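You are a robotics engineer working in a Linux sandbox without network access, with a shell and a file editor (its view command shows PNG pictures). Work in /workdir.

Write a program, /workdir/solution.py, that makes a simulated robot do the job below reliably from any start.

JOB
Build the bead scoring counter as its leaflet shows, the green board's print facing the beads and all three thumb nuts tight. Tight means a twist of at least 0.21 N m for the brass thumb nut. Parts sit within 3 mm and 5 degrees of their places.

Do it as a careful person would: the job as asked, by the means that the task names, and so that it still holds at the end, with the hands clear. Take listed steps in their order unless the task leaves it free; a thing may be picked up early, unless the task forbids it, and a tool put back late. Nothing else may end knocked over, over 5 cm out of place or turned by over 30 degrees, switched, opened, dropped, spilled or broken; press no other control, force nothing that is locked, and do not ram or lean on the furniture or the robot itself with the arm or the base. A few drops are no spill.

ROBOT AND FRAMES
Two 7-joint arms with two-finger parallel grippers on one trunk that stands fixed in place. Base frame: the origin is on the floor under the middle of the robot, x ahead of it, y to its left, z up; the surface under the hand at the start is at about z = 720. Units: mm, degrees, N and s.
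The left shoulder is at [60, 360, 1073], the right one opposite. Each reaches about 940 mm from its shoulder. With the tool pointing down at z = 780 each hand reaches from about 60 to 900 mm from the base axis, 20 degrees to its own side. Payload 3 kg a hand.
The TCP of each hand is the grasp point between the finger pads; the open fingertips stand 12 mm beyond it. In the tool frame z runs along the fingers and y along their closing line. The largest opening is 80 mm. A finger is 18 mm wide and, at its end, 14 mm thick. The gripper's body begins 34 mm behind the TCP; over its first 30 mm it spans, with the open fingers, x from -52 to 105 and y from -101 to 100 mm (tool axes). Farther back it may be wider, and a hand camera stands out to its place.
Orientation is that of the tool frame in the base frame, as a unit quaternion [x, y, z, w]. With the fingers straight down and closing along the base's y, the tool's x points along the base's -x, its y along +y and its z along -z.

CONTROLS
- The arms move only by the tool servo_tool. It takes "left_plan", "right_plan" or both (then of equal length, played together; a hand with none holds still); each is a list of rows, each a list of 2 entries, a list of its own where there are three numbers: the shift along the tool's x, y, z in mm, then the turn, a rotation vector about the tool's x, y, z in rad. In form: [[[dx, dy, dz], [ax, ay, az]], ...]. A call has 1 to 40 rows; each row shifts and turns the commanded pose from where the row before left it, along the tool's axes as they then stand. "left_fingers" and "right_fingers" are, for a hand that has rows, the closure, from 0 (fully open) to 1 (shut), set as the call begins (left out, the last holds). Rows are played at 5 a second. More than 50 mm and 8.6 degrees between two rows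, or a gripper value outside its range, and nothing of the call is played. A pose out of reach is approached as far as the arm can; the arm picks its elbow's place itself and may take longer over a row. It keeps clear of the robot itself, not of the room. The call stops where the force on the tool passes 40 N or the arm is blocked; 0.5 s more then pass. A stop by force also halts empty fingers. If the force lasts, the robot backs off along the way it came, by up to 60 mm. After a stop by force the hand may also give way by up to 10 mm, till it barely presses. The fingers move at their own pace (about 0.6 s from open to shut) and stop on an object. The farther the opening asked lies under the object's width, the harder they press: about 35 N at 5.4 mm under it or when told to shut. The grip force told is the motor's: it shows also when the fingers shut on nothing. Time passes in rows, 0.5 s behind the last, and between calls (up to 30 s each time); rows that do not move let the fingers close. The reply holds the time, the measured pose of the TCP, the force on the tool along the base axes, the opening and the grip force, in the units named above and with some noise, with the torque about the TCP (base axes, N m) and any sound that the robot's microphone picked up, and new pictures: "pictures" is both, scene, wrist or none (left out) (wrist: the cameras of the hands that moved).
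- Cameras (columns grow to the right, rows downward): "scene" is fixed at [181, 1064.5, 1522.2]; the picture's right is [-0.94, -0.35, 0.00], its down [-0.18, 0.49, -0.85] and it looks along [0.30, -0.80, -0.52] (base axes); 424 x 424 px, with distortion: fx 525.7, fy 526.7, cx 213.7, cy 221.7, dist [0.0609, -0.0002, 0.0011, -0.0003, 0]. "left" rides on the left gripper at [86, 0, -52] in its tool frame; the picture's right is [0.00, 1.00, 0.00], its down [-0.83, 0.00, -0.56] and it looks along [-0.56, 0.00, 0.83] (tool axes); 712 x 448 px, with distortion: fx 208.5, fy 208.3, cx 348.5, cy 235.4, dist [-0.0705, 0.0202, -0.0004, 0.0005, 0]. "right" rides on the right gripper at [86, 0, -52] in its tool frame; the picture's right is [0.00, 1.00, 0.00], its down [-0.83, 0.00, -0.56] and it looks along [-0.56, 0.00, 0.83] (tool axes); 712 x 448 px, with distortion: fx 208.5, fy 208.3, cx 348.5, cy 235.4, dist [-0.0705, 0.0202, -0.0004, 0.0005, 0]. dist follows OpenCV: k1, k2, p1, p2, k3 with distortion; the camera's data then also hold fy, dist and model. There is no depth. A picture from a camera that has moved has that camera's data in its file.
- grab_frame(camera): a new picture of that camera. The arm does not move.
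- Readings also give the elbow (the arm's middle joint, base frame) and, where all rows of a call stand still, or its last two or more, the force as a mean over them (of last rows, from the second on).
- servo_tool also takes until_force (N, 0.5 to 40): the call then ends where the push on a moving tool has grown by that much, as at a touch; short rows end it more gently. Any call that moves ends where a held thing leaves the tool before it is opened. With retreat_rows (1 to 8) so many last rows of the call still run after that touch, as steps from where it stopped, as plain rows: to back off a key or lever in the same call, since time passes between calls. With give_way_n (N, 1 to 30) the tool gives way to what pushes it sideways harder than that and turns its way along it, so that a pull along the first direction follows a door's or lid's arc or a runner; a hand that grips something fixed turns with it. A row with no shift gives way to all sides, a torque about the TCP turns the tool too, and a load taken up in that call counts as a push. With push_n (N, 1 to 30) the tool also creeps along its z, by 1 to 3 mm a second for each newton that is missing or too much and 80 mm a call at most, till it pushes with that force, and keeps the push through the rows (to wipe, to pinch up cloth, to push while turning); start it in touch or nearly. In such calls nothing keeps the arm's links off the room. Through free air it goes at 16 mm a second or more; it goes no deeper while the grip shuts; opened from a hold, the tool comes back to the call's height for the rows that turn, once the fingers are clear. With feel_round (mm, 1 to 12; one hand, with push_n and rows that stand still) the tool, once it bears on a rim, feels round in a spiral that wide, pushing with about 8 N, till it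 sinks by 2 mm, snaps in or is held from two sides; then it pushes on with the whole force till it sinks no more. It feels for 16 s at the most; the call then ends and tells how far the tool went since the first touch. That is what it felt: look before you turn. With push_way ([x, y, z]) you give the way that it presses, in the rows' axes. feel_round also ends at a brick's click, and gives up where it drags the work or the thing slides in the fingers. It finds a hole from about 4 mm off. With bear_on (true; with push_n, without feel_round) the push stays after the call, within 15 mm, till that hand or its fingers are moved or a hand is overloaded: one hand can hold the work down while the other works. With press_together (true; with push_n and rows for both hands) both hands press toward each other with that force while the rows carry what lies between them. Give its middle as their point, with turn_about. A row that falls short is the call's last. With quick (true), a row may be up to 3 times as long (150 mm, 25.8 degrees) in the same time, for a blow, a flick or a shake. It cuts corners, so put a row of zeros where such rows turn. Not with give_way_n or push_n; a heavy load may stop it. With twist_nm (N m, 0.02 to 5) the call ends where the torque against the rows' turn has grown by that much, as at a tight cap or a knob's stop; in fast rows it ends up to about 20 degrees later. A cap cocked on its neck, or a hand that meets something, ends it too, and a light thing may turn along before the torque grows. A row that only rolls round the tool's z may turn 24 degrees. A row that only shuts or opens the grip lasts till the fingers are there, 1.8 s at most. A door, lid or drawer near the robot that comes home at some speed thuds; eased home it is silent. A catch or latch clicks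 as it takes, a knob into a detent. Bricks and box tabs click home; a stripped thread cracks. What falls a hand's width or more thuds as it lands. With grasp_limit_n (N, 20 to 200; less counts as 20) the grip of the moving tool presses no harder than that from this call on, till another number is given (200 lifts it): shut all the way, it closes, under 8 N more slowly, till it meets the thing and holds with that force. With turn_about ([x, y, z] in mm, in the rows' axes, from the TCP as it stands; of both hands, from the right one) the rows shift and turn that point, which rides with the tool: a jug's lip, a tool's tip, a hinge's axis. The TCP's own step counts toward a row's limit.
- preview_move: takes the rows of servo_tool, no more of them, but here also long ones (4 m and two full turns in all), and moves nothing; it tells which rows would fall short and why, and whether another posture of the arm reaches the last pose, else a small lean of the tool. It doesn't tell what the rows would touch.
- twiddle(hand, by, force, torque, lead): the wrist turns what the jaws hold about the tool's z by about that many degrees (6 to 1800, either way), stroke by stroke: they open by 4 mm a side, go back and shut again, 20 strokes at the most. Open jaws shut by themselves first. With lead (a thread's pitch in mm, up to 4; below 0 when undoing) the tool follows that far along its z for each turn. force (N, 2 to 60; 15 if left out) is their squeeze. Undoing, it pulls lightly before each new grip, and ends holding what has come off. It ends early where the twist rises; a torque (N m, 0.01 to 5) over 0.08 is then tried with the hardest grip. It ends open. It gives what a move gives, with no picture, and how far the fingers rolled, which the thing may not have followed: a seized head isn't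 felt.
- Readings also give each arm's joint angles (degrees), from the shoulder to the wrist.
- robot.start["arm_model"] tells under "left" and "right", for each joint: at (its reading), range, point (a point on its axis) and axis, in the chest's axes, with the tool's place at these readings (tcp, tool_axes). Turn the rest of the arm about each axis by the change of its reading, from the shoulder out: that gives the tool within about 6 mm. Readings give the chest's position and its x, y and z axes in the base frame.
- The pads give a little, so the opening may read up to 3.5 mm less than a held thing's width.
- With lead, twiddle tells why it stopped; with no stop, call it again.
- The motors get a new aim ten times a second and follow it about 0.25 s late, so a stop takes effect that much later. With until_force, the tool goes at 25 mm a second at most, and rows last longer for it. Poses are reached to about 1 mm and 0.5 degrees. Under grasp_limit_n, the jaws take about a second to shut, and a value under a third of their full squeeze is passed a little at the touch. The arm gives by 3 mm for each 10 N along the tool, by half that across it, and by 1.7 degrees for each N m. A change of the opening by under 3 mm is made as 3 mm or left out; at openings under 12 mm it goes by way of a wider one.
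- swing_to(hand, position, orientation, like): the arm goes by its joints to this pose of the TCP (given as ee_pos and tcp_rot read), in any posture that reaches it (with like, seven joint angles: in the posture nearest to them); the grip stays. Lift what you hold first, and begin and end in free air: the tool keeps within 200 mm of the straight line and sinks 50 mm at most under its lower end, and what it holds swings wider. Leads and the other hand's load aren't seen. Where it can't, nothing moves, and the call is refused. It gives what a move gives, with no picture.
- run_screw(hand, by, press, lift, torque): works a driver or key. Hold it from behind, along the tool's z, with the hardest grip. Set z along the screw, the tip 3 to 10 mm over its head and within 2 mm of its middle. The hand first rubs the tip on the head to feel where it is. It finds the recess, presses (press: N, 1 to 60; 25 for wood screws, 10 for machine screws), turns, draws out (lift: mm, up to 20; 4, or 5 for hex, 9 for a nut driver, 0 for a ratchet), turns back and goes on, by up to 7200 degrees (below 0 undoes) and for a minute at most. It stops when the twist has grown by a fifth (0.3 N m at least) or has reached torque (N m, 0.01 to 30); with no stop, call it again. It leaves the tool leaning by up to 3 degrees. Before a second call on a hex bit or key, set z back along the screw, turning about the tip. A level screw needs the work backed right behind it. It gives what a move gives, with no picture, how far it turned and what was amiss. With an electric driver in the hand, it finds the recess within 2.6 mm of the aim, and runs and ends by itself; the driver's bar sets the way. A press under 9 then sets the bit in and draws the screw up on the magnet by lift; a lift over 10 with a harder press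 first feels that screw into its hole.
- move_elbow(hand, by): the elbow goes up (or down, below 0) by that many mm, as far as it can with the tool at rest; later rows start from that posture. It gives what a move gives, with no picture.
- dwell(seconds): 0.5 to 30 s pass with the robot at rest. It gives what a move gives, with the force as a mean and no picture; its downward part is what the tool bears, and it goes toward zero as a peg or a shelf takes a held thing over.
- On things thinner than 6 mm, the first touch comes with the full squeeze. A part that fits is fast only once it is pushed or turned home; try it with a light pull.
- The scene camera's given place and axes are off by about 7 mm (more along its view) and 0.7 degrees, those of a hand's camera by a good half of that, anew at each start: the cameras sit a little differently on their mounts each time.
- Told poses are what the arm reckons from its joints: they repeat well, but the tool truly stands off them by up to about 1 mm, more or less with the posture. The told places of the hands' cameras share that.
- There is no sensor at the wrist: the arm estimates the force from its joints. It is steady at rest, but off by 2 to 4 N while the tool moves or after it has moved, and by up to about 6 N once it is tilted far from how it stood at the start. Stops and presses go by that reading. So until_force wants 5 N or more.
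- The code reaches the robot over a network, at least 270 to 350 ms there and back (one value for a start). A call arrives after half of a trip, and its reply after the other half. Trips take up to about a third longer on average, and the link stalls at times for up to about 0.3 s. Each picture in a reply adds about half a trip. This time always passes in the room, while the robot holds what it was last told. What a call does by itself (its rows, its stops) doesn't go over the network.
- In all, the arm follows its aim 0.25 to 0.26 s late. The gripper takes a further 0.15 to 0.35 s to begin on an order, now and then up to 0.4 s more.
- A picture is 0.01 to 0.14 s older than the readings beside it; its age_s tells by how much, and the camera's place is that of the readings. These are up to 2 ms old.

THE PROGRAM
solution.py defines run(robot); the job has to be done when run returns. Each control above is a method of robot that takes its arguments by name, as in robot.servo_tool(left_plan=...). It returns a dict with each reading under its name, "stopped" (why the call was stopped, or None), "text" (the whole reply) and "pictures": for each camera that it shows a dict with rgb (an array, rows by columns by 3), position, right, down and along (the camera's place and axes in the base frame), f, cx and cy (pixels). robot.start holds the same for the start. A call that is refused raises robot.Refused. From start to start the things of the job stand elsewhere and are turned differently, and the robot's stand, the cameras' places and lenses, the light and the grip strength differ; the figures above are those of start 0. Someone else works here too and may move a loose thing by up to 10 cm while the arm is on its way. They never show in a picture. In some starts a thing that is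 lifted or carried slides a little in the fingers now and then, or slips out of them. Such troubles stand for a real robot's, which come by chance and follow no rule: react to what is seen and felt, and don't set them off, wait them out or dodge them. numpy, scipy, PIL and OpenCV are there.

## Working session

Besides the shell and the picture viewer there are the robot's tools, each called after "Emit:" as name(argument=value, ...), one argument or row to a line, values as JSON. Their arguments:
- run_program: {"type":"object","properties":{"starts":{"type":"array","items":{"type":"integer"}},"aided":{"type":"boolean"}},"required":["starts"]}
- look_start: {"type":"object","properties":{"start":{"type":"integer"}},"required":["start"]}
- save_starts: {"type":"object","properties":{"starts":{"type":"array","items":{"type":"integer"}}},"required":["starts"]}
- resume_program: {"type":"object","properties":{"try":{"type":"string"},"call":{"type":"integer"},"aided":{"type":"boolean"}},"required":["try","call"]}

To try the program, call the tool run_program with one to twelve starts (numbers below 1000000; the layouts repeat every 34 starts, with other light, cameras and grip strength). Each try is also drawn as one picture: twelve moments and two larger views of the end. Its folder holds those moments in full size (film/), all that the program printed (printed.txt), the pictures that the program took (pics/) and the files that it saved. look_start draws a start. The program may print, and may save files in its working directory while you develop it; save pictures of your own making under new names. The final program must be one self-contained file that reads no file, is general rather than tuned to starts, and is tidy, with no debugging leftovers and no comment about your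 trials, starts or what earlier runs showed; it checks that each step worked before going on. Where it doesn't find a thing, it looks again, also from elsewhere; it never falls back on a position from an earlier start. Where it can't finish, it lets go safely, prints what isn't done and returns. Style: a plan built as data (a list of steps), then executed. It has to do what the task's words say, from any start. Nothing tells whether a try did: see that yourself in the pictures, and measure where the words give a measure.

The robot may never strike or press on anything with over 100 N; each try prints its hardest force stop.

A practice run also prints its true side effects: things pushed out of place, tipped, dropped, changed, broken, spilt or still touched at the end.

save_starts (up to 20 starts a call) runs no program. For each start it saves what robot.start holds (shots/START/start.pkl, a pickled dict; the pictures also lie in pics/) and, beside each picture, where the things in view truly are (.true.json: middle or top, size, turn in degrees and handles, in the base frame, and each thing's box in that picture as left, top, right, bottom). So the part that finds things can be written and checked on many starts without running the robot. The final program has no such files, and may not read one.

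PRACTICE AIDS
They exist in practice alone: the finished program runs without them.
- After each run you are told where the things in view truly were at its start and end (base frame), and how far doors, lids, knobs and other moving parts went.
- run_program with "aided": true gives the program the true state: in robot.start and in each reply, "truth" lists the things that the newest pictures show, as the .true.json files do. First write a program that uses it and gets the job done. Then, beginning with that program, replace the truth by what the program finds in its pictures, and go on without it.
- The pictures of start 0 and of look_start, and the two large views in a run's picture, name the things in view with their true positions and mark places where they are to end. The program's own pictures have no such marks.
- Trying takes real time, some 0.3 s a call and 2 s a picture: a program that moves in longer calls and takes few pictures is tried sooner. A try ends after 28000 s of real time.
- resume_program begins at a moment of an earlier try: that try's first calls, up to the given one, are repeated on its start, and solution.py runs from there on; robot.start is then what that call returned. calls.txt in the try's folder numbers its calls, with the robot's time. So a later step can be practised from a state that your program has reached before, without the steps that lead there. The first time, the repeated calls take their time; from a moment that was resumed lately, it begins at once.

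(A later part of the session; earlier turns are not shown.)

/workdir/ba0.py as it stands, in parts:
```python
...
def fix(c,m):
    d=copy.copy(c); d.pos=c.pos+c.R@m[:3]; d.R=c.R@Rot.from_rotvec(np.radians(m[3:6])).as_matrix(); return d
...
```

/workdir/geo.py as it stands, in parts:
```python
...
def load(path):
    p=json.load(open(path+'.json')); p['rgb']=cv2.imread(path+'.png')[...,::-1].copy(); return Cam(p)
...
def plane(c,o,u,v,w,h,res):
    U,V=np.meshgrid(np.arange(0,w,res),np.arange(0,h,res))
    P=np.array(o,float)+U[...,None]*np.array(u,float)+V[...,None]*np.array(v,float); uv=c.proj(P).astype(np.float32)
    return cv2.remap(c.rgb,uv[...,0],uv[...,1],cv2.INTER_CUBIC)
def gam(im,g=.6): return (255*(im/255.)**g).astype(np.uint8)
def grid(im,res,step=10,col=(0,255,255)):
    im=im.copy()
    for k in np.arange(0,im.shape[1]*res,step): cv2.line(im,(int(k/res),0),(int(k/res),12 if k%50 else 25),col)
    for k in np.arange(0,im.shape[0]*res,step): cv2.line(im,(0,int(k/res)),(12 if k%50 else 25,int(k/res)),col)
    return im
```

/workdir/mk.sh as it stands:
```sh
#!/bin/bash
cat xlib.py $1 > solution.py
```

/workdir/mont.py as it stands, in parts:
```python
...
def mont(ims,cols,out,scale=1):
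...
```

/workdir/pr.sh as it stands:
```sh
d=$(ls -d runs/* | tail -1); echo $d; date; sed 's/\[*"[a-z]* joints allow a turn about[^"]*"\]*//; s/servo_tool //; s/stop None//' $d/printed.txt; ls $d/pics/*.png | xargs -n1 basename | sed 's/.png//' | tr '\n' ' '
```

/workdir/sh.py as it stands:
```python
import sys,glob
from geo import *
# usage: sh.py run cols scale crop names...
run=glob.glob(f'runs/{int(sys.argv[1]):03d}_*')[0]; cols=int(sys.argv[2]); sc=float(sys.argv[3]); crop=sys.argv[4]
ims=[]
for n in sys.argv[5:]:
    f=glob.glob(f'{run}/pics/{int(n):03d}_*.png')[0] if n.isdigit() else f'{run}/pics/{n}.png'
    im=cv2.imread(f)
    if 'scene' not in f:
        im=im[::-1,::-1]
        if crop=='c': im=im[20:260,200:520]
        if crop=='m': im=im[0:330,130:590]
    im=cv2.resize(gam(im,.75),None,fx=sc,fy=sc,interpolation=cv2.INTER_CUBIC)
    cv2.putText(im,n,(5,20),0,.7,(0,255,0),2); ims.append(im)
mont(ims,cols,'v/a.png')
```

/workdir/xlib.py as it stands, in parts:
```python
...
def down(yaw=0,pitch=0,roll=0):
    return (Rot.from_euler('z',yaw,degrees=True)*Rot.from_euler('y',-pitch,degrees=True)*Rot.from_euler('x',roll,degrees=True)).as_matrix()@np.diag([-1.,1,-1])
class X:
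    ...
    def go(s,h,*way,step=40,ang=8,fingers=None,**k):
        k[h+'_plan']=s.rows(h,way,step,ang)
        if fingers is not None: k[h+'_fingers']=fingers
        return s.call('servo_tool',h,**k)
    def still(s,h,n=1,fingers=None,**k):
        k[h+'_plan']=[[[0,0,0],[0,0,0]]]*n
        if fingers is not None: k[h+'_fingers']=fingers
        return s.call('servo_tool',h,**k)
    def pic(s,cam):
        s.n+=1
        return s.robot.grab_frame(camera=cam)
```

Emit:
resume_program(
  try="009_start0",
  call=74,
  aided=true,
)

```text
start 0: the program ran to its end; ended at 325 s after 44 calls; force stops 0; side effects: sc nut is still touched; picture: runs/010_start0/film.png
truly, at the start (base frame, mm): white score bead middle [602.0, 223.0, 730.0], turned 18.0 degrees; white score bead middle [438.0, 64.0, 730.0], turned -150.0 degrees; white score bead middle [780.0, 88.0, 730.0], turned -118.0 degrees; white score bead middle [750.0, 1.0, 730.0], turned -81.0 degrees; black score bead middle [548.0, 147.0, 730.0], turned -44.0 degrees; yellow score bead middle [571.0, -113.0, 730.0], turned 28.0 degrees; yellow score bead middle [722.0, -75.0, 730.0], turned -163.0 degrees; yellow score bead middle [485.0, 161.0, 730.0], turned -172.0 degrees; yellow score bead middle [668.0, 239.0, 730.0], turned 15.0 degrees; black score bead middle [539.0, -8.0, 730.0], turned 22.0 degrees; red score bead middle [858.0, 298.0, 730.0], turned -164.0 degrees; red score bead middle [777.0, 193.0, 730.0], turned -141.0 degrees; red score bead middle [448.0, -163.0, 730.0], turned -84.0 degrees; red score bead middle [668.0, 162.0, 730.0], turned 43.0 degrees; black score bead middle [785.0, 317.0, 730.0], turned 65.0 degrees; green back board middle [773.0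, -231.0, 803.0], turned -89.0 degrees
truly, at the end (base frame, mm): white score bead middle [602.0, 223.0, 730.0], turned 18.0 degrees; white score bead middle [438.0, 64.0, 730.0], turned -150.0 degrees; white score bead middle [780.0, 88.0, 730.0], turned -118.0 degrees; white score bead middle [750.0, 1.0, 730.0], turned -81.0 degrees; black score bead middle [548.0, 147.0, 730.0], turned -44.0 degrees; yellow score bead middle [571.0, -113.0, 730.0], turned 28.0 degrees; yellow score bead middle [722.0, -75.0, 730.0], turned -163.0 degrees; yellow score bead middle [485.0, 161.0, 730.0], turned -172.0 degrees; yellow score bead middle [668.0, 239.0, 730.0], turned 15.0 degrees; black score bead middle [539.0, -8.0, 730.0], turned 22.0 degrees; red score bead middle [858.0, 298.0, 730.0], turned -164.0 degrees; red score bead middle [777.0, 193.0, 730.0], turned -141.0 degrees; red score bead middle [448.0, -163.0, 730.0], turned -84.0 degrees; red score bead middle [668.0, 162.0, 730.0], turned 43.0 degrees; black score bead middle [785.0, 317.0, 730.0], turned 65.0 degrees; green back board middle [770.0, -232.0, 803.0], turned -89.0 degrees
1 servo_tool r t 266.8 [650.9, 11.5, 911.5] e [ 0.   0.1  0.   0.1 -0.  -0.6] F [-1.0, 0.5, -1.3] T [-0.31, -0.31, -0.02] gap 48.2 0.1 ["right joints allow a turn about the tool's z of: [80.0, -290.0]"]
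2 servo_tool r t 271.5 [651.4, 11.7, 911.4] e [ 0.5  0.2 -0.1 -0.2 -0.3 -0.6] F [-0.7, 0.2, -0.4] T [-0.17, -0.13, 0.11] gap 48.2 0.0 ["right joints allow a turn about the tool's z of: [230.0, -140.0]"]
3 servo_tool r t 273.4 [651.3, 11.1, 911.3] e [ 0.4 -0.4 -0.2 -0.  -0.3 -0.9] F [-0.8, -1.3, -0.7] T [-0.06, -0.08, 0.02] gap 28.5 35.3 ["right joints allow a turn about the tool's z of: [230.0, -140.0]"]
0 123.3 0.01 28.3 None []
1 121.8 0.29 28.2 None []
2 120.2 0.59 28.2 None []
3 118.2 0.5 28.2 None []
4 116.2 0.47 28.2 None []
5 114.3 0.41 28.4 None []
6 112.2 0.48 28.6 None []
7 109.9 0.39 28.8 None []
8 108.0 0.26 29.0 None []
9 106.0 0.5 29.1 None []
10 101.8 0.33 29.3 None []
11 97.7 0.36 29.4 None []
12 93.5 0.11 29.3 None []
13 89.6 0.02 29.1 None []
14 85.5 0.13 28.7 None []
15 80.9 0.06 28.2 None []
16 78.2 0.59 28.2 None []
17 74.2 0.46 28.6 None []
18 70.0 0.42 29.0 None []
19 66.1 0.14 29.1 None []
20 62.0 0.48 29.3 None []
21 57.4 0.25 29.3 None []
22 53.4 0.11 29.1 None []
23 49.5 -0.02 28.9 None []
24 45.3 0.07 28.4 None []
25 41.7 0.33 28.2 None []
26 38.2 0.71 28.5 None []
27 33.7 0.59 28.9 None []
28 29.9 0.36 29.1 None []
29 25.7 0.33 29.4 None []
30 21.9 0.29 29.4 None []
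31 17.5 0.22 29.3 None []
32 13.3 0.11 29.0 None []
33 8.9 0.01 28.6 None []
34 5.5 0.24 28.2 None []
35 2.2 0.76 28.3 None []
36 -1.9 0.62 28.7 None []
37 -6.2 0.44 29.1 None []
38 -10.3 0.26 29.3 None []
39 -14.4 0.0 29.4 None []
```

```bash
cd /workdir; cat > e9.py <<'E'
def rotv(ax,a): return Rot.from_rotvec(np.radians(a)*np.array(ax,float)).as_matrix()
def run(robot):
    x=X(robot); h='right'
    x.go('left',([560,260,900],down(-60,0)),([590,200,800],down(-55,15)),fingers=0)
    x.go(h,([770.3,-232,1000],down(91.4)),([770.3,-232,920],down(91.4)),fingers=.6)
    x.go(h,([770.3,-232,884],down(91.4)),step=10);x.pic(h)
    x.still(h,fingers=1,grasp_limit_n=200);x.pic(h)
    x.go(h,([770.3,-232,920],down(91.4)),step=10)
    x.go(h,([740,-232,1000],down(91.4)),([700,12,1000],down(90.2)),([676,12,930],down(90.2)))
    # corner on the camera side (tool +x = base -y)
    c=np.array([80,0,160.])
    def pose(u,v,w,a,b):
        R=rotv([0,1,0],b)@rotv([1,0,0],a)@down(90.2)
        return np.array([674+u,11.7-80+v,740+w])-R@c,R
    x.go(h,pose(-2,8,5,3,4),step=10);x.pic(h);x.pic('left')
    x.go(h,pose(-2,8,5,3,4))
    x.free=False
    x.go(h,pose(-2,8,-1,3,4),step=1);x.pic('left')
    for u in (-1,0,1,2,3): x.go(h,pose(u,8,-1.5,3,4),step=1)
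    x.pic('left');x.pic(h)
    x.go(h,pose(1,8,-3,3,0),step=1,ang=.5,until_force=8)
    x.pic('left')
    x.go(h,pose(0,-2,-3,3,0),step=1,ang=.5,until_force=8)
    x.go(h,pose(0,-2,-3,0,0),step=1,ang=.3,until_force=8)
    x.pic('left')
    x.go(h,pose(0,0,-17,0,0),step=1,ang=.3,until_force=8)
    x.pic('left');x.pic(h)
E
./mk.sh e9.py;  python3 -c "
from ba0 import *
m=np.load('m0r.npy')
import glob
f=sorted(glob.glob('runs/009_start0/pics/*right.png'))[0][:-4]
c=fix(load(f),m)
ims=[grid(gam(plane(c,[680,42,z],[0,-1,0],[-1,0,0],60,60,.125)),.125)[...,::-1] for z in (909,911,913)]
ims.append(cv2.resize(gam(c.rgb[::-1,::-1,::-1][60:180,300:420]),None,fx=4,fy=4,interpolation=cv2.INTER_CUBIC))
mont(ims,4,'v/a.png')
"
```

```text
(no output)
```

Emit:
run_program(
  starts=[0],
  aided=true,
)

```text
start 0: the program ran to its end; ended at 44 s after 29 calls; force stops 0; side effects: sc board is still touched; sc frame is still touched; picture: runs/011_start0/film.png
truly, at the start (base frame, mm): white score bead middle [602.0, 223.0, 730.0], turned 18.0 degrees; white score bead middle [438.0, 64.0, 730.0], turned -150.0 degrees; white score bead middle [780.0, 88.0, 730.0], turned -118.0 degrees; white score bead middle [750.0, 1.0, 730.0], turned -81.0 degrees; black score bead middle [548.0, 147.0, 730.0], turned -44.0 degrees; yellow score bead middle [571.0, -113.0, 730.0], turned 28.0 degrees; yellow score bead middle [722.0, -75.0, 730.0], turned -163.0 degrees; yellow score bead middle [485.0, 161.0, 730.0], turned -172.0 degrees; yellow score bead middle [668.0, 239.0, 730.0], turned 15.0 degrees; black score bead middle [539.0, -8.0, 730.0], turned 22.0 degrees; red score bead middle [858.0, 298.0, 730.0], turned -164.0 degrees; red score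 bead middle [777.0, 193.0, 730.0], turned -141.0 degrees; red score bead middle [448.0, -163.0, 730.0], turned -84.0 degrees; red score bead middle [668.0, 162.0, 730.0], turned 43.0 degrees; black score bead middle [785.0, 317.0, 730.0], turned 65.0 degrees; green back board middle [773.0, -231.0, 803.0], turned -89.0 degrees
truly, at the end (base frame, mm): white score bead middle [602.0, 223.0, 730.0], turned 18.0 degrees; white score bead middle [438.0, 64.0, 730.0], turned -150.0 degrees; white score bead middle [780.0, 88.0, 730.0], turned -118.0 degrees; white score bead middle [750.0, 1.0, 730.0], turned -81.0 degrees; black score bead middle [548.0, 147.0, 730.0], turned -44.0 degrees; yellow score bead middle [571.0, -113.0, 730.0], turned 28.0 degrees; yellow score bead middle [722.0, -75.0, 730.0], turned -163.0 degrees; yellow score bead middle [485.0, 161.0, 730.0], turned -172.0 degrees; yellow score bead middle [668.0, 239.0, 730.0], turned 15.0 degrees; black score bead middle [539.0, -8.0, 730.0], turned 22.0 degrees; red score bead middle [858.0, 298.0, 730.0], turned -164.0 degrees; red score bead middle [777.0, 193.0, 730.0], turned -141.0 degrees; red score bead middle [448.0, -163.0, 730.0], turned -84.0 degrees; red score bead middle [668.0, 162.0, 730.0], turned 43.0 degrees; black score bead middle [785.0, 317.0, 730.0], turned 65.0 degrees; green back board middle [673.0, 11.0, 806.0], turned -90.0 degrees
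ap 3.4 34.8 ["right joints allow a turn about the tool's z of: [190.0, -170.0]"]
9 servo_tool r t 17.4 [682.8, 11.3, 908.9] e [-0.4  0.1  0.3  0.2  0.1  0.1] F [0.6, -0.7, 1.0] T [0.11, 0.04, 0.01] gap 3.4 34.9 ["right joints allow a turn about the tool's z of: [190.0, -170.0]"]
12 servo_tool r t 19.4 [682.8, 10.9, 908.6] e [-0.4 -0.3  0.   0.2  0.1  0.1] F [0.6, -0.8, 0.4] T [0.14, 0.01, 0.07] gap 3.4 34.8 ["right joints allow a turn about the tool's z of: [190.0, -170.0]"]
13 servo_tool r t 21.7 [682.9, 10.8, 903.0] e [-0.3 -0.4  0.4  0.1  0.1  0.2] F [-1.6, -1.0, 0.6] T [-0.05, -0.14, 0.19] gap 3.4 34.7 ["right joints allow a turn about the tool's z of: [190.0, -170.0]"]
15 servo_tool r t 23.4 [683.8, 11.3, 902.7] e [-0.4  0.1  0.6 -0.2  0.1 -0.3] F [-1.1, 0.4, 2.5] T [-0.22, -0.07, 0.1] gap 3.4 35.0 ["right joints allow a turn about the tool's z of: [190.0, -170.0]"]
16 servo_tool r t 24.5 [684.8, 11.2, 902.4] e [-0.4 -0.   0.3 -0.1  0.2 -0.3] F [-0.5, 0.0, 0.8] T [-0.29, 0.03, 0.05] gap 3.4 34.8 ["right joints allow a turn about the tool's z of: [190.0, -170.0]"]
17 servo_tool r t 25.5 [685.9, 11.1, 902.1] e [-0.3 -0.1  0.   0.1  0.1 -0.3] F [-1.1, 0.4, -0.7] T [-0.25, -0.12, 0.01] gap 3.4 34.8 ["right joints allow a turn about the tool's z of: [190.0, -170.0]"]
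18 servo_tool r t 26.6 [687.0, 10.8, 901.9] e [-0.2 -0.4 -0.2  0.1  0.2 -0.3] F [-1.2, 1.3, -0.6] T [-0.42, 0.08, 0.05] gap 3.4 34.9 ["right joints allow a turn about the tool's z of: [190.0, -170.0]"]
19 servo_tool r t 27.6 [687.6, 11.3, 902.3] e [-0.6  0.1  0.2  0.1  0.2 -0.3] F [-0.8, -0.1, -1.2] T [-0.2, 0.12, -0.03] gap 3.4 34.6 ["right joints allow a turn about the tool's z of: [190.0, -170.0]"]
22 servo_tool r t 32.3 [674.0, 11.0, 901.8] e [-0.7 -0.2  0.8 -0.2  0.1 -0. ] F [-0.4, 0.4, -0.1] T [0.07, -0.06, -0.04] gap 3.4 35.0 ["right joints allow a turn about the tool's z of: [190.0, -170.0]"]
24 servo_tool r t 35.9 [672.8, 2.1, 901.2] e [-0.9  0.9  0.2  0.2  0.1 -0.1] F [0.6, 0.1, -0.9] T [0.09, 0.02, -0.13] gap 3.4 34.8 ["right joints allow a turn about the tool's z of: [190.0, -170.0]"]
25 servo_tool r t 38.8 [672.7, 9.4, 897.0] e [-1.  -0.3  0.   0.2  0.  -0.2] F [-0.2, 0.7, -1.0] T [0.08, -0.15, 0.02] gap 3.4 34.8 ["right joints allow a turn about the tool's z of: [190.0, -170.0]"]
27 servo_tool r t 43.2 [673.1, 11.1, 886.4] e [-0.6 -0.6  3.4 -0.2 -0.  -0. ] F [0.1, -1.0, 5.4] T [-0.12, -0.15, -0.09] gap 3.4 35.1 ["right joints allow a turn about the tool's z of: [190.0, -170.0]"]
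```

View /workdir/v/a.png

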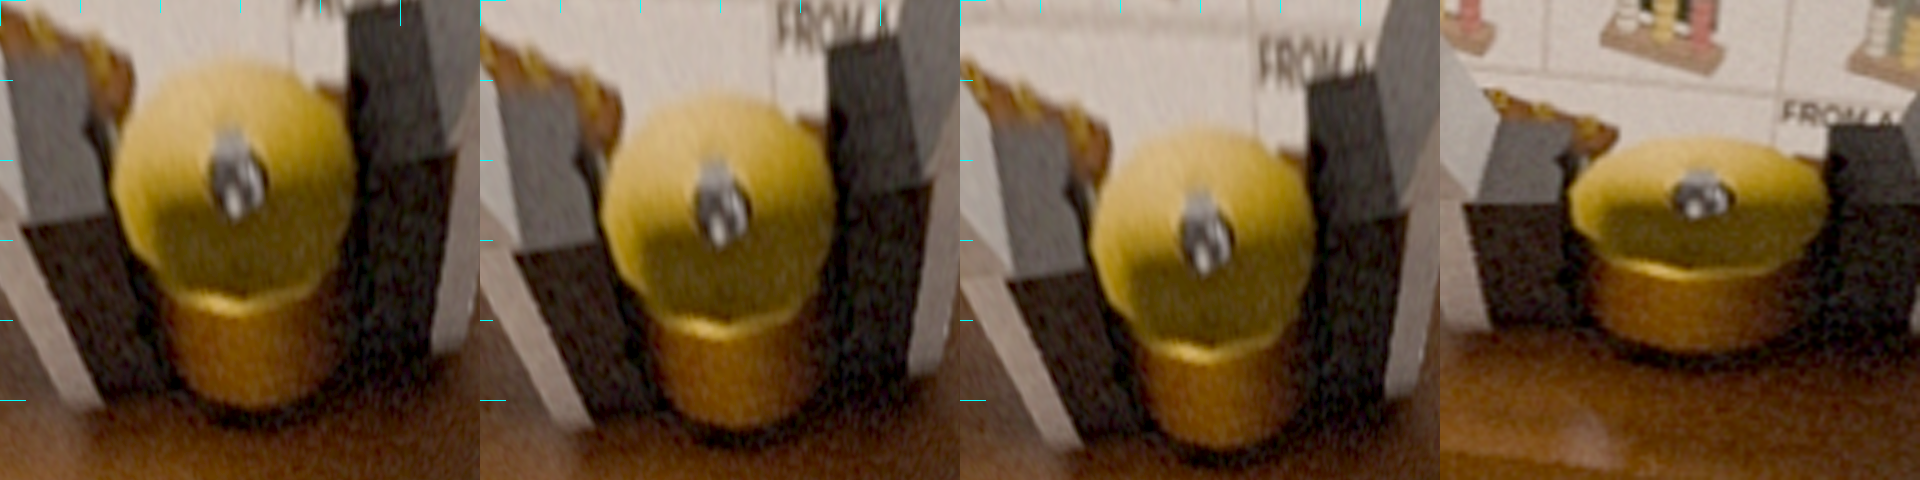

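```bash
cd /workdir; ./pr.sh | cut -c1-200
```

```text
runs/011_start0
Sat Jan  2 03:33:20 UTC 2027
1 l t 3.3 [590.0, 200.7, 800.2] e [0.  0.7 0.2 0.2 0.1 0.1] F [-1.2, 0.4, -0.2] T [-0.23, -0.03, 0.02] gap 80.0 0.1 
2 r t 6.9 [770.0, -231.7, 920.8] e [-0.3  0.3  0.8 -0.2 -0.   0.1] F [0.0, 0.0, 0.9] T [-0.11, -0.14, 0.01] gap 31.7 0.1 
3 r t 8.5 [770.2, -231.8, 883.8] e [-0.1  0.2 -0.2 -0.2 -0.   0.1] F [0.3, 0.1, -0.4] T [-0.05, -0.16, 0.26] gap 31.7 0.1 
5 r t 10.5 [770.5, -231.8, 883.4] e [ 0.2  0.1 -0.6 -0.1 -0.3  0. ] F [1.8, 0.0, 1.1] T [-0.03, -0.38, 0.11] gap 3.5 35.6 
7 r t 12.7 [770.1, -231.9, 919.9] e [-0.2  0.1 -0.1 -0.2 -0.   0.1] F [-0.7, -0.5, -1.9] T [-0.03, -0.14, 0.01] gap 3.4 34.9 
8 r t 15.9 [675.7, 12.1, 930.9] e [-0.3  0.1  0.9  0.1  0.1  0.4] F [-2.4, -0.2, -0.7] T [-0.17, -0.23, 0.1] gap 3.4 34.8 
9 r t 17.4 [682.8, 11.3, 908.9] e [-0.4  0.1  0.3  0.2  0.1  0.1] F [0.6, -0.7, 1.0] T [0.11, 0.04, 0.01] gap 3.4 34.9 
12 r t 19.4 [682.8, 10.9, 908.6] e [-0.4 -0.3  0.   0.2  0.1  0.1] F [0.6, -0.8, 0.4] T [0.14, 0.01, 0.07] gap 3.4 34.8 
13 r t 21.7 [682.9, 10.8, 903.0] e [-0.3 -0.4  0.4  0.1  0.1  0.2] F [-1.6, -1.0, 0.6] T [-0.05, -0.14, 0.19] gap 3.4 34.7 
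15 r t 23.4 [683.8, 11.3, 902.7] e [-0.4  0.1  0.6 -0.2  0.1 -0.3] F [-1.1, 0.4, 2.5] T [-0.22, -0.07, 0.1] gap 3.4 35.0 
16 r t 24.5 [684.8, 11.2, 902.4] e [-0.4 -0.   0.3 -0.1  0.2 -0.3] F [-0.5, 0.0, 0.8] T [-0.29, 0.03, 0.05] gap 3.4 34.8 
17 r t 25.5 [685.9, 11.1, 902.1] e [-0.3 -0.1  0.   0.1  0.1 -0.3] F [-1.1, 0.4, -0.7] T [-0.25, -0.12, 0.01] gap 3.4 34.8 
18 r t 26.6 [687.0, 10.8, 901.9] e [-0.2 -0.4 -0.2  0.1  0.2 -0.3] F [-1.2, 1.3, -0.6] T [-0.42, 0.08, 0.05] gap 3.4 34.9 
19 r t 27.6 [687.6, 11.3, 902.3] e [-0.6  0.1  0.2  0.1  0.2 -0.3] F [-0.8, -0.1, -1.2] T [-0.2, 0.12, -0.03] gap 3.4 34.6 
22 r t 32.3 [674.0, 11.0, 901.8] e [-0.7 -0.2  0.8 -0.2  0.1 -0. ] F [-0.4, 0.4, -0.1] T [0.07, -0.06, -0.04] gap 3.4 35.0 
24 r t 35.9 [672.8, 2.1, 901.2] e [-0.9  0.9  0.2  0.2  0.1 -0.1] F [0.6, 0.1, -0.9] T [0.09, 0.02, -0.13] gap 3.4 34.8 
25 r t 38.8 [672.7, 9.4, 897.0] e [-1.  -0.3  0.   0.2  0.  -0.2] F [-0.2, 0.7, -1.0] T [0.08, -0.15, 0.02] gap 3.4 34.8 
27 r t 43.2 [673.1, 11.1, 886.4] e [-0.6 -0.6  3.4 -0.2 -0.  -0. ] F [0.1, -1.0, 5.4] T [-0.12, -0.15, -0.09] gap 3.4 35.1 
000_left 000_right 000_scene 005_right 007_right 012_right 014_left 017_left 024_left 025_right 028_left 032_left 035_left 036_right 
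```

```bash
cd /workdir; python3 sh.py 11 3 1.4 m 17 24 32 35 25 36
```

```text
(no output)
```

View /workdir/v/a.png

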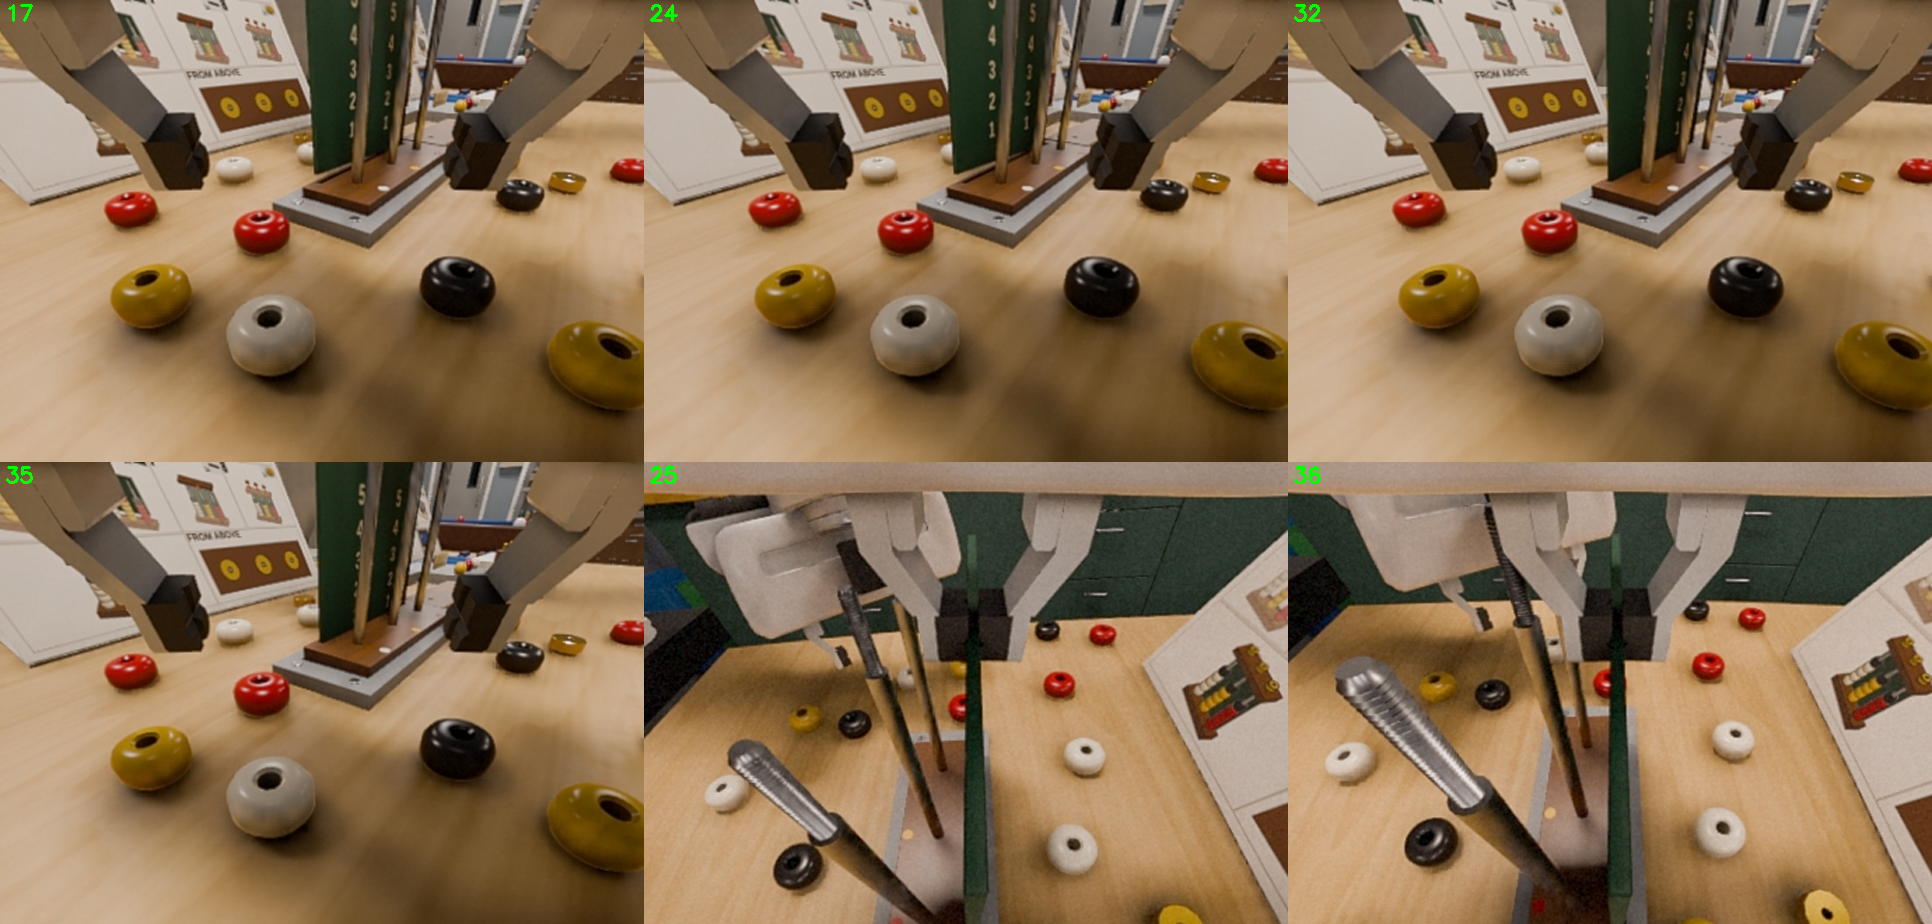

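```bash
cd /workdir; cat > e10.py <<'E'
def run(robot):
    x=X(robot); x.show=lambda *a:None; log=[]
    park={h:([430,430*s,1020],down(0)) for h,s in (('left',1),('right',-1))}
    def look(h,p,R):
        x.go(h,(p,R),step=48,ang=8.4); x.pic(h)
        log.append((h,{k:v for k,v in x.r.items() if k not in('pictures','truth')},x.err))
    x.go('left',park['left'],step=48)
    for h,s in (('right',-1),('left',1)):
        look(h,[500,220*s,1020],down(0,-15))
        look(h,[730,220*s,1000],down(0,-10))
        look(h,[690,100*s,980],down(60*s,0))
        look(h,[690,100*s,980],down(0,0))
        look(h,[690,100*s,980],down(-60*s,0))
        look(h,[690,100*s,980],down(-130*s,0))
        look(h,[600,0,970],down(-20*s,20))
        look(h,[480,60*s,830],down(-15*s,0))
        x.go(h,([450,200*s,1000],down(0)),park[h],step=48)
    pickle.dump(log,open('log.pkl','wb'))
E
./mk.sh e10.py
```

```text
(no output)
```

Emit:
run_program(
  starts=[1,7,13,16],
)

```text
start 1: the program ran to its end; ended at 56 s after 35 calls; force stops 0; side effects: none; picture: runs/012_start1/film.png
truly, at the start (base frame, mm): white score bead middle [764.0, -166.0, 730.0], turned -102.0 degrees; white score bead middle [592.0, 54.0, 730.0], turned -70.0 degrees; white score bead middle [656.0, 124.0, 730.0], turned 88.0 degrees; white score bead middle [796.0, 160.0, 730.0], turned 40.0 degrees; black score bead middle [516.0, -139.0, 730.0], turned -153.0 degrees; yellow score bead middle [701.0, -163.0, 730.0], turned 48.0 degrees; yellow score bead middle [462.0, -383.0, 730.0], turned -43.0 degrees; yellow score bead middle [527.0, 29.0, 730.0], turned 168.0 degrees; yellow score bead middle [687.0, -67.0, 730.0], turned -34.0 degrees; black score bead middle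 [457.0, -21.0, 730.0], turned -35.0 degrees; red score bead middle [684.0, 1.0, 730.0], turned 82.0 degrees; red score bead middle [380.0, 161.0, 730.0], turned -76.0 degrees; red score bead middle [539.0, -356.0, 730.0], turned 3.0 degrees; red score bead middle [338.0, -15.0, 730.0], turned 88.0 degrees; black score bead middle [764.0, -34.0, 730.0], turned -148.0 degrees; green back board middle [769.0, -367.0, 803.0], turned -79.0 degrees
truly, at the end (base frame, mm): white score bead middle [764.0, -166.0, 730.0], turned -102.0 degrees; white score bead middle [592.0, 54.0, 730.0], turned -70.0 degrees; white score bead middle [656.0, 124.0, 730.0], turned 88.0 degrees; white score bead middle [796.0, 160.0, 730.0], turned 40.0 degrees; black score bead middle [516.0, -139.0, 730.0], turned -153.0 degrees; yellow score bead middle [701.0, -163.0, 730.0], turned 48.0 degrees; yellow score bead middle [462.0, -383.0, 730.0], turned -43.0 degrees; yellow score bead middle [527.0, 29.0, 730.0], turned 168.0 degrees; yellow score bead middle [687.0, -67.0, 730.0], turned -34.0 degrees; black score bead middle [457.0, -21.0, 730.0], turned -35.0 degrees; red score bead middle [684.0, 1.0, 730.0], turned 82.0 degrees; red score bead middle [380.0, 161.0, 730.0], turned -76.0 degrees; red score bead middle [539.0, -356.0, 730.0], turned 3.0 degrees; red score bead middle [338.0, -15.0, 730.0], turned 88.0 degrees; black score bead middle [764.0, -34.0, 730.0], turned -148.0 degrees; green back board middle [769.0, -367.0, 803.0], turned -79.0 degrees

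start 7: the program ran to its end; ended at 58 s after 35 calls; force stops 0; side effects: none; picture: runs/012_start7/film.png
truly, at the start (base frame, mm): white score bead middle [505.0, 0.0, 730.0], turned -124.0 degrees; white score bead middle [615.0, -5.0, 730.0], turned 96.0 degrees; white score bead middle [490.0, 226.0, 730.0], turned 165.0 degrees; white score bead middle [722.0, 169.0, 730.0], turned 114.0 degrees; black score bead middle [761.0, 306.0, 730.0], turned -173.0 degrees; yellow score bead middle [849.0, -51.0, 730.0], turned -104.0 degrees; yellow score bead middle [543.0, -263.0, 730.0], turned 16.0 degrees; yellow score bead middle [553.0, 195.0, 730.0], turned 64.0 degrees; yellow score bead middle [781.0, 118.0, 730.0], turned 81.0 degrees; black score bead middle [577.0, 104.0, 730.0], turned 138.0 degrees; red score bead middle [416.0, 175.0, 730.0], turned 3.0 degrees; red score bead middle [598.0, 286.0, 730.0], turned -122.0 degrees; red score bead middle [606.0, -166.0, 730.0], turned -172.0 degrees; red score bead middle [833.0, 248.0, 730.0], turned -58.0 degrees; black score bead middle [712.0, 228.0, 730.0], turned 5.0 degrees; green back board middle [864.0, -215.0, 803.0], turned -75.0 degrees
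truly, at the end (base frame, mm): white score bead middle [505.0, 0.0, 730.0], turned -124.0 degrees; white score bead middle [615.0, -5.0, 730.0], turned 96.0 degrees; white score bead middle [490.0, 226.0, 730.0], turned 165.0 degrees; white score bead middle [722.0, 169.0, 730.0], turned 114.0 degrees; black score bead middle [761.0, 306.0, 730.0], turned -173.0 degrees; yellow score bead middle [849.0, -51.0, 730.0], turned -104.0 degrees; yellow score bead middle [543.0, -263.0, 730.0], turned 16.0 degrees; yellow score bead middle [553.0, 195.0, 730.0], turned 64.0 degrees; yellow score bead middle [781.0, 118.0, 730.0], turned 81.0 degrees; black score bead middle [577.0, 104.0, 730.0], turned 138.0 degrees; red score bead middle [416.0, 175.0, 730.0], turned 3.0 degrees; red score bead middle [598.0, 286.0, 730.0], turned -122.0 degrees; red score bead middle [606.0, -166.0, 730.0], turned -172.0 degrees; red score bead middle [833.0, 248.0, 730.0], turned -58.0 degrees; black score bead middle [712.0, 228.0, 730.0], turned 5.0 degrees; green back board middle [864.0, -215.0, 803.0], turned -75.0 degrees

start 13: the program ran to its end; ended at 59 s after 35 calls; force stops 0; side effects: none; picture: runs/012_start13/film.png
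truly, at the start (base frame, mm): white score bead middle [905.0, 257.0, 730.0], turned -152.0 degrees; white score bead middle [750.0, 236.0, 730.0], turned -170.0 degrees; white score bead middle [520.0, 187.0, 730.0], turned 19.0 degrees; white score bead middle [704.0, 166.0, 730.0], turned -44.0 degrees; black score bead middle [706.0, 98.0, 730.0], turned -138.0 degrees; yellow score bead middle [441.0, -302.0, 730.0], turned 18.0 degrees; yellow score bead middle [561.0, -243.0, 730.0], turned -96.0 degrees; yellow score bead middle [554.0, 280.0, 730.0], turned -139.0 degrees; yellow score bead middle [736.0, 335.0, 730.0], turned -88.0 degrees; black score bead middle [408.0, 263.0, 730.0], turned -164.0 degrees; red score bead middle [640.0, 220.0, 730.0], turned -166.0 degrees; red score bead middle [523.0, -5.0, 730.0], turned 85.0 degrees; red score bead middle [377.0, -238.0, 730.0], turned 162.0 degrees; red score bead middle [770.0, -20.0, 730.0], turned 173.0 degrees; black score bead middle [445.0, 66.0, 730.0], turned -67.0 degrees; green back board middle [750.0, -179.0, 803.0], turned -77.0 degrees
truly, at the end (base frame, mm): white score bead middle [905.0, 257.0, 730.0], turned -152.0 degrees; white score bead middle [750.0, 236.0, 730.0], turned -170.0 degrees; white score bead middle [520.0, 187.0, 730.0], turned 19.0 degrees; white score bead middle [704.0, 166.0, 730.0], turned -44.0 degrees; black score bead middle [706.0, 98.0, 730.0], turned -138.0 degrees; yellow score bead middle [441.0, -302.0, 730.0], turned 18.0 degrees; yellow score bead middle [561.0, -243.0, 730.0], turned -96.0 degrees; yellow score bead middle [554.0, 280.0, 730.0], turned -139.0 degrees; yellow score bead middle [736.0, 335.0, 730.0], turned -88.0 degrees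; black score bead middle [408.0, 263.0, 730.0], turned -164.0 degrees; red score bead middle [640.0, 220.0, 730.0], turned -166.0 degrees; red score bead middle [523.0, -5.0, 730.0], turned 85.0 degrees; red score bead middle [377.0, -238.0, 730.0], turned 162.0 degrees; red score bead middle [770.0, -20.0, 730.0], turned 173.0 degrees; black score bead middle [445.0, 66.0, 730.0], turned -67.0 degrees; green back board middle [750.0, -179.0, 803.0], turned -77.0 degrees

start 16: the program ran to its end; ended at 58 s after 35 calls; force stops 0; side effects: none; picture: runs/012_start16/film.png
truly, at the start (base frame, mm): white score bead middle [782.0, -109.0, 730.0], turned -81.0 degrees; white score bead middle [472.0, 209.0, 730.0], turned -77.0 degrees; white score bead middle [861.0, 43.0, 730.0], turned -176.0 degrees; white score bead middle [779.0, 72.0, 730.0], turned -36.0 degrees; black score bead middle [530.0, -8.0, 730.0], turned 150.0 degrees; yellow score bead middle [541.0, -297.0, 730.0], turned -12.0 degrees; yellow score bead middle [513.0, -175.0, 730.0], turned 147.0 degrees; yellow score bead middle [863.0, -42.0, 730.0], turned 28.0 degrees; yellow score bead middle [580.0, -74.0, 730.0], turned -64.0 degrees; black score bead middle [715.0, 110.0, 730.0], turned 71.0 degrees; red score bead middle [683.0, 186.0, 730.0], turned 56.0 degrees; red score bead middle [615.0, 263.0, 730.0], turned 107.0 degrees; red score bead middle [634.0, -193.0, 730.0], turned 173.0 degrees; red score bead middle [599.0, 51.0, 730.0], turned -3.0 degrees; black score bead middle [611.0, 162.0, 730.0], turned -5.0 degrees; green back board middle [846.0, -251.0, 803.0], turned -103.0 degrees
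truly, at the end (base frame, mm): white score bead middle [782.0, -109.0, 730.0], turned -81.0 degrees; white score bead middle [472.0, 209.0, 730.0], turned -77.0 degrees; white score bead middle [861.0, 43.0, 730.0], turned -176.0 degrees; white score bead middle [779.0, 72.0, 730.0], turned -36.0 degrees; black score bead middle [530.0, -8.0, 730.0], turned 150.0 degrees; yellow score bead middle [541.0, -297.0, 730.0], turned -12.0 degrees; yellow score bead middle [513.0, -175.0, 730.0], turned 147.0 degrees; yellow score bead middle [863.0, -42.0, 730.0], turned 28.0 degrees; yellow score bead middle [580.0, -74.0, 730.0], turned -64.0 degrees; black score bead middle [715.0, 110.0, 730.0], turned 71.0 degrees; red score bead middle [683.0, 186.0, 730.0], turned 56.0 degrees; red score bead middle [615.0, 263.0, 730.0], turned 107.0 degrees; red score bead middle [634.0, -193.0, 730.0], turned 173.0 degrees; red score bead middle [599.0, 51.0, 730.0], turned -3.0 degrees; black score bead middle [611.0, 162.0, 730.0], turned -5.0 degrees; green back board middle [846.0, -251.0, 803.0], turned -103.0 degrees
```

```bash
cd /workdir; ls runs runs/012*
```

```text
runs:
003_start0
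004_start0
005_start0
006_start0
007_start0
008_start0
009_start0
010_start0
011_start0
012_start1
012_start13
012_start16
012_start7

runs/012_start1:
calls.txt
film
film.png
log.pkl
pics
printed.txt
solution.py

runs/012_start13:
calls.txt
film
film.png
log.pkl
pics
printed.txt
solution.py

runs/012_start16:
calls.txt
film
film.png
log.pkl
pics
printed.txt
solution.py

runs/012_start7:
calls.txt
film
film.png
log.pkl
pics
printed.txt
solution.py
```

```bash
cd /workdir
python3 sh.py 12 4 .7 f $(ls runs/012_start1/pics/*.png | xargs -n1 basename | sed 's/.png//' | tail -16); ls -d runs/012*|head -1; cat > fk.py <<'E'
import numpy as np,pickle
from scipy.spatial.transform import Rotation as Rot
np.set_printoptions(precision=1,suppress=True,linewidth=160)
def fk(m,q):
    R=np.eye(3);t=np.zeros(3);P=[];A=[]
    for a0,a,p,ax in zip(m['at'],q,m['point'],m['axis']):
        p=np.array(p);ax=np.array(ax)/np.linalg.norm(ax)
        P.append(R@p+t);A.append(R@ax)
        Q=Rot.from_rotvec(ax*np.radians(a-a0)).as_matrix()
        t=t+R@(p-Q@p);R=R@Q
    return np.array(P)+[0,0,1073],np.array(A),R@m['tcp']+t+[0,0,1073]
def swivel(P):
    S,E,W=P[0],P[3],P[4];u=(W-S)/np.linalg.norm(W-S);e=E-S-u*((E-S)@u);z=np.array([0,0,1.])-u*u[2]
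    return np.degrees(np.arctan2(np.cross(z,e)@u,z@e))
if __name__=='__main__':
  for s in (1,7,16):
    m=pickle.load(open(f'shots/{s}/start.pkl','rb'))['arm_model']
    for h in ('left','right'): print(h,'start',m[h]['at'],round(swivel(fk(m[h],m[h]['at'])[0]),1))
    for h,r,e in pickle.load(open(f'runs/012_start{s}/log.pkl','rb'))[::2]:
        P,A,t=fk(m[h],r[h+'_joint angles']);print(h,r[h+'_ee_pos'],t-r[h+'_ee_pos'],r[h+'_joint angles'],'sw',round(swivel(P),1),e)
E
python3 fk.py
```

```text
runs/012_start1
left start [27.63, 13.9, 5.5, 99.77, -1.44, 66.38, 33.37] -1.4
right start [-13.45, -19.74, 1.12, 144.34, 0.46, 55.43, -12.66] -0.4
right [499.9, -219.0, 1020.2] [-0.1 -0.4 -0.3] [-1.2, -3.3, 17.2, 127.9, 5.3, 69.7, 13.3] sw -1.0 [-0.1  1.   0.2  0.  -0.1  0.1]
right [690.0, -99.8, 980.4] [ 0.1 -0.9 -0.3] [17.5, 28.3, 5.8, 92.5, -3.1, 59.6, 84.4] sw 2.8 [ 0.   0.2  0.4  0.   0.3 -0.3]
right [690.0, -100.2, 979.3] [0.3 0.2 0.8] [1.2, 30.5, 25.6, 92.5, -14.7, 60.2, -29.0] sw 12.9 [ 0.  -0.2 -0.7 -0.1 -0.1  0. ]
right [600.0, 0.1, 970.2] [-0.1  0.2  0.6] [18.4, 17.3, 15.7, 118.3, -20.2, 26.6, 29.5] sw 4.7 [ 0.   0.1  0.2  0.2 -0.1 -0.2]
left [500.7, 221.3, 1019.8] [-0.5  0.2 -0.6] [17.8, -3.2, -1.9, 128.1, 4.4, 69.4, 14.1] sw -0.1 [ 0.7  1.3 -0.2 -0.1 -0.3  0.2]
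left [690.3, 99.5, 978.9] [0.4 0.3 0.6] [33.3, 28.9, -13.0, 92.4, 7.1, 59.6, 78.1] sw 6.4 [ 0.3 -0.5 -1.1  0.1  0.1 -0.3]
left [690.2, 100.0, 979.5] [-0.3 -0.1 -0.8] [17.2, 28.4, 6.3, 92.6, -3.7, 59.4, -35.3] sw -3.0 [ 0.2  0.  -0.5  0.3 -0.   0.2]
left [600.5, 0.3, 970.2] [ 0.3 -0.1  0.2] [34.1, 16.7, -0.3, 118.6, -10.6, 25.6, 22.9] sw 0.1 [ 0.5  0.3  0.2 -0.1  0.   0.2]
left start [8.67, -5.13, 6.27, 136.68, 0.8, 48.42, 14.5] 0.6
right start [14.86, -14.07, 7.51, 138.99, 2.27, 54.98, 20.86] -2.0
right [499.8, -220.2, 1020.2] [-0.4 -0.7 -0.5] [12.4, -3.3, 3.5, 128.1, 4.8, 69.6, 13.6] sw -0.2 [-0.2 -0.2  0.2  0.3 -0.1  0.2]
right [690.2, -100.4, 980.0] [-0.4  0.  -0.7] [27.1, 28.2, -5.6, 92.8, 3.1, 59.2, 80.8] sw -2.7 [ 0.2 -0.4  0.   0.  -0.2 -0.2]
right [689.8, -100.0, 979.9] [ 0.1  0.3 -0.3] [11.6, 28.7, 13.0, 92.7, -7.4, 59.4, -33.3] sw 6.3 [-0.2  0.  -0.1 -0.2 -0.1  0.1]
right [600.1, -0.3, 970.3] [-0.1  0.5 -0.1] [28.6, 16.7, 5.3, 118.7, -13.8, 25.6, 25.3] sw 1.5 [ 0.1 -0.3  0.3  0.3 -0.1 -0.4]
left [500.1, 220.8, 1020.3] [-0.1 -0.3 -0.5] [9.2, -3.0, 6.8, 127.7, 4.6, 70.0, 13.8] sw 0.4 [0.1 0.8 0.3 0.2 0.2 0.1]
left [690.2, 100.9, 979.0] [-0.3  0.1 -0.4] [24.8, 28.2, -2.9, 92.8, 1.5, 59.2, 81.5] sw 1.4 [ 0.2  0.9 -1.   0.1  0.1  0. ]
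left [690.0, 99.4, 979.9] [-0.1 -0.2 -0.5] [9.5, 29.1, 15.6, 92.5, -8.9, 59.7, -32.7] sw -7.6 [ 0.  -0.6 -0.1  0.1  0.1 -0.4]
left [600.0, -1.0, 969.8] [-0.4 -0.1 -0.2] [26.5, 16.9, 7.5, 118.6, -15.1, 25.7, 25.9] sw -2.2 [ 0.  -1.  -0.2 -0.4 -0.2 -0. ]
left start [19.89, 10.73, 5.53, 108.85, -1.17, 60.46, 25.86] -1.1
right start [-1.73, -5.12, 0.92, 135.6, 0.11, 49.52, -0.91] -0.1
right [499.6, -220.0, 1020.8] [ 0.1  0.4 -0.5] [6.4, -3.1, 9.7, 127.7, 4.7, 70.0, 13.7] sw -0.6 [-0.4  0.   0.8 -0.2  0.1  0.1]
right [689.7, -100.3, 979.9] [ 0.1 -0.4 -0.6] [22.7, 28.0, -0.4, 93.0, 0.3, 58.9, 82.2] sw -0.2 [-0.3 -0.3 -0.1  0.1 -0.1 -0.1]
right [689.8, -100.0, 980.1] [-0.1 -0.  -0.1] [7.7, 29.2, 17.7, 92.6, -10.1, 59.8, -31.6] sw 8.7 [-0.2  0.   0.1 -0.1 -0.1  0. ]
right [600.5, -0.1, 970.0] [-0.7  0.6 -0.9] [25.0, 17.0, 9.0, 118.5, -16.6, 26.0, 27.2] sw 2.6 [ 0.5 -0.1  0.   0.2 -0.2 -0.3]
left [500.4, 221.8, 1019.7] [0.3 0.3 0.1] [14.1, -3.2, 1.7, 128.0, 4.5, 69.5, 13.7] sw 0.1 [ 0.4  1.8 -0.3 -0.1 -0.1 -0.1]
left [690.2, 100.3, 980.3] [-0.2  0.1  0. ] [28.5, 28.2, -7.2, 92.8, 3.7, 59.2, 80.5] sw 3.4 [ 0.2  0.3  0.3  0.2 -0.1  0.3]
left [690.1, 99.9, 979.8] [-0.1 -0.5 -0.1] [12.8, 28.7, 11.6, 92.5, -6.6, 59.6, -33.8] sw -5.6 [ 0.1 -0.1 -0.2  0.3 -0.  -0.1]
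left [600.3, -0.3, 970.2] [-0.2 -0.1 -0.2] [31.3, 16.7, 2.6, 118.7, -12.5, 25.5, 24.2] sw -0.8 [ 0.3 -0.3  0.2 -0.2 -0.2  0.2]
```

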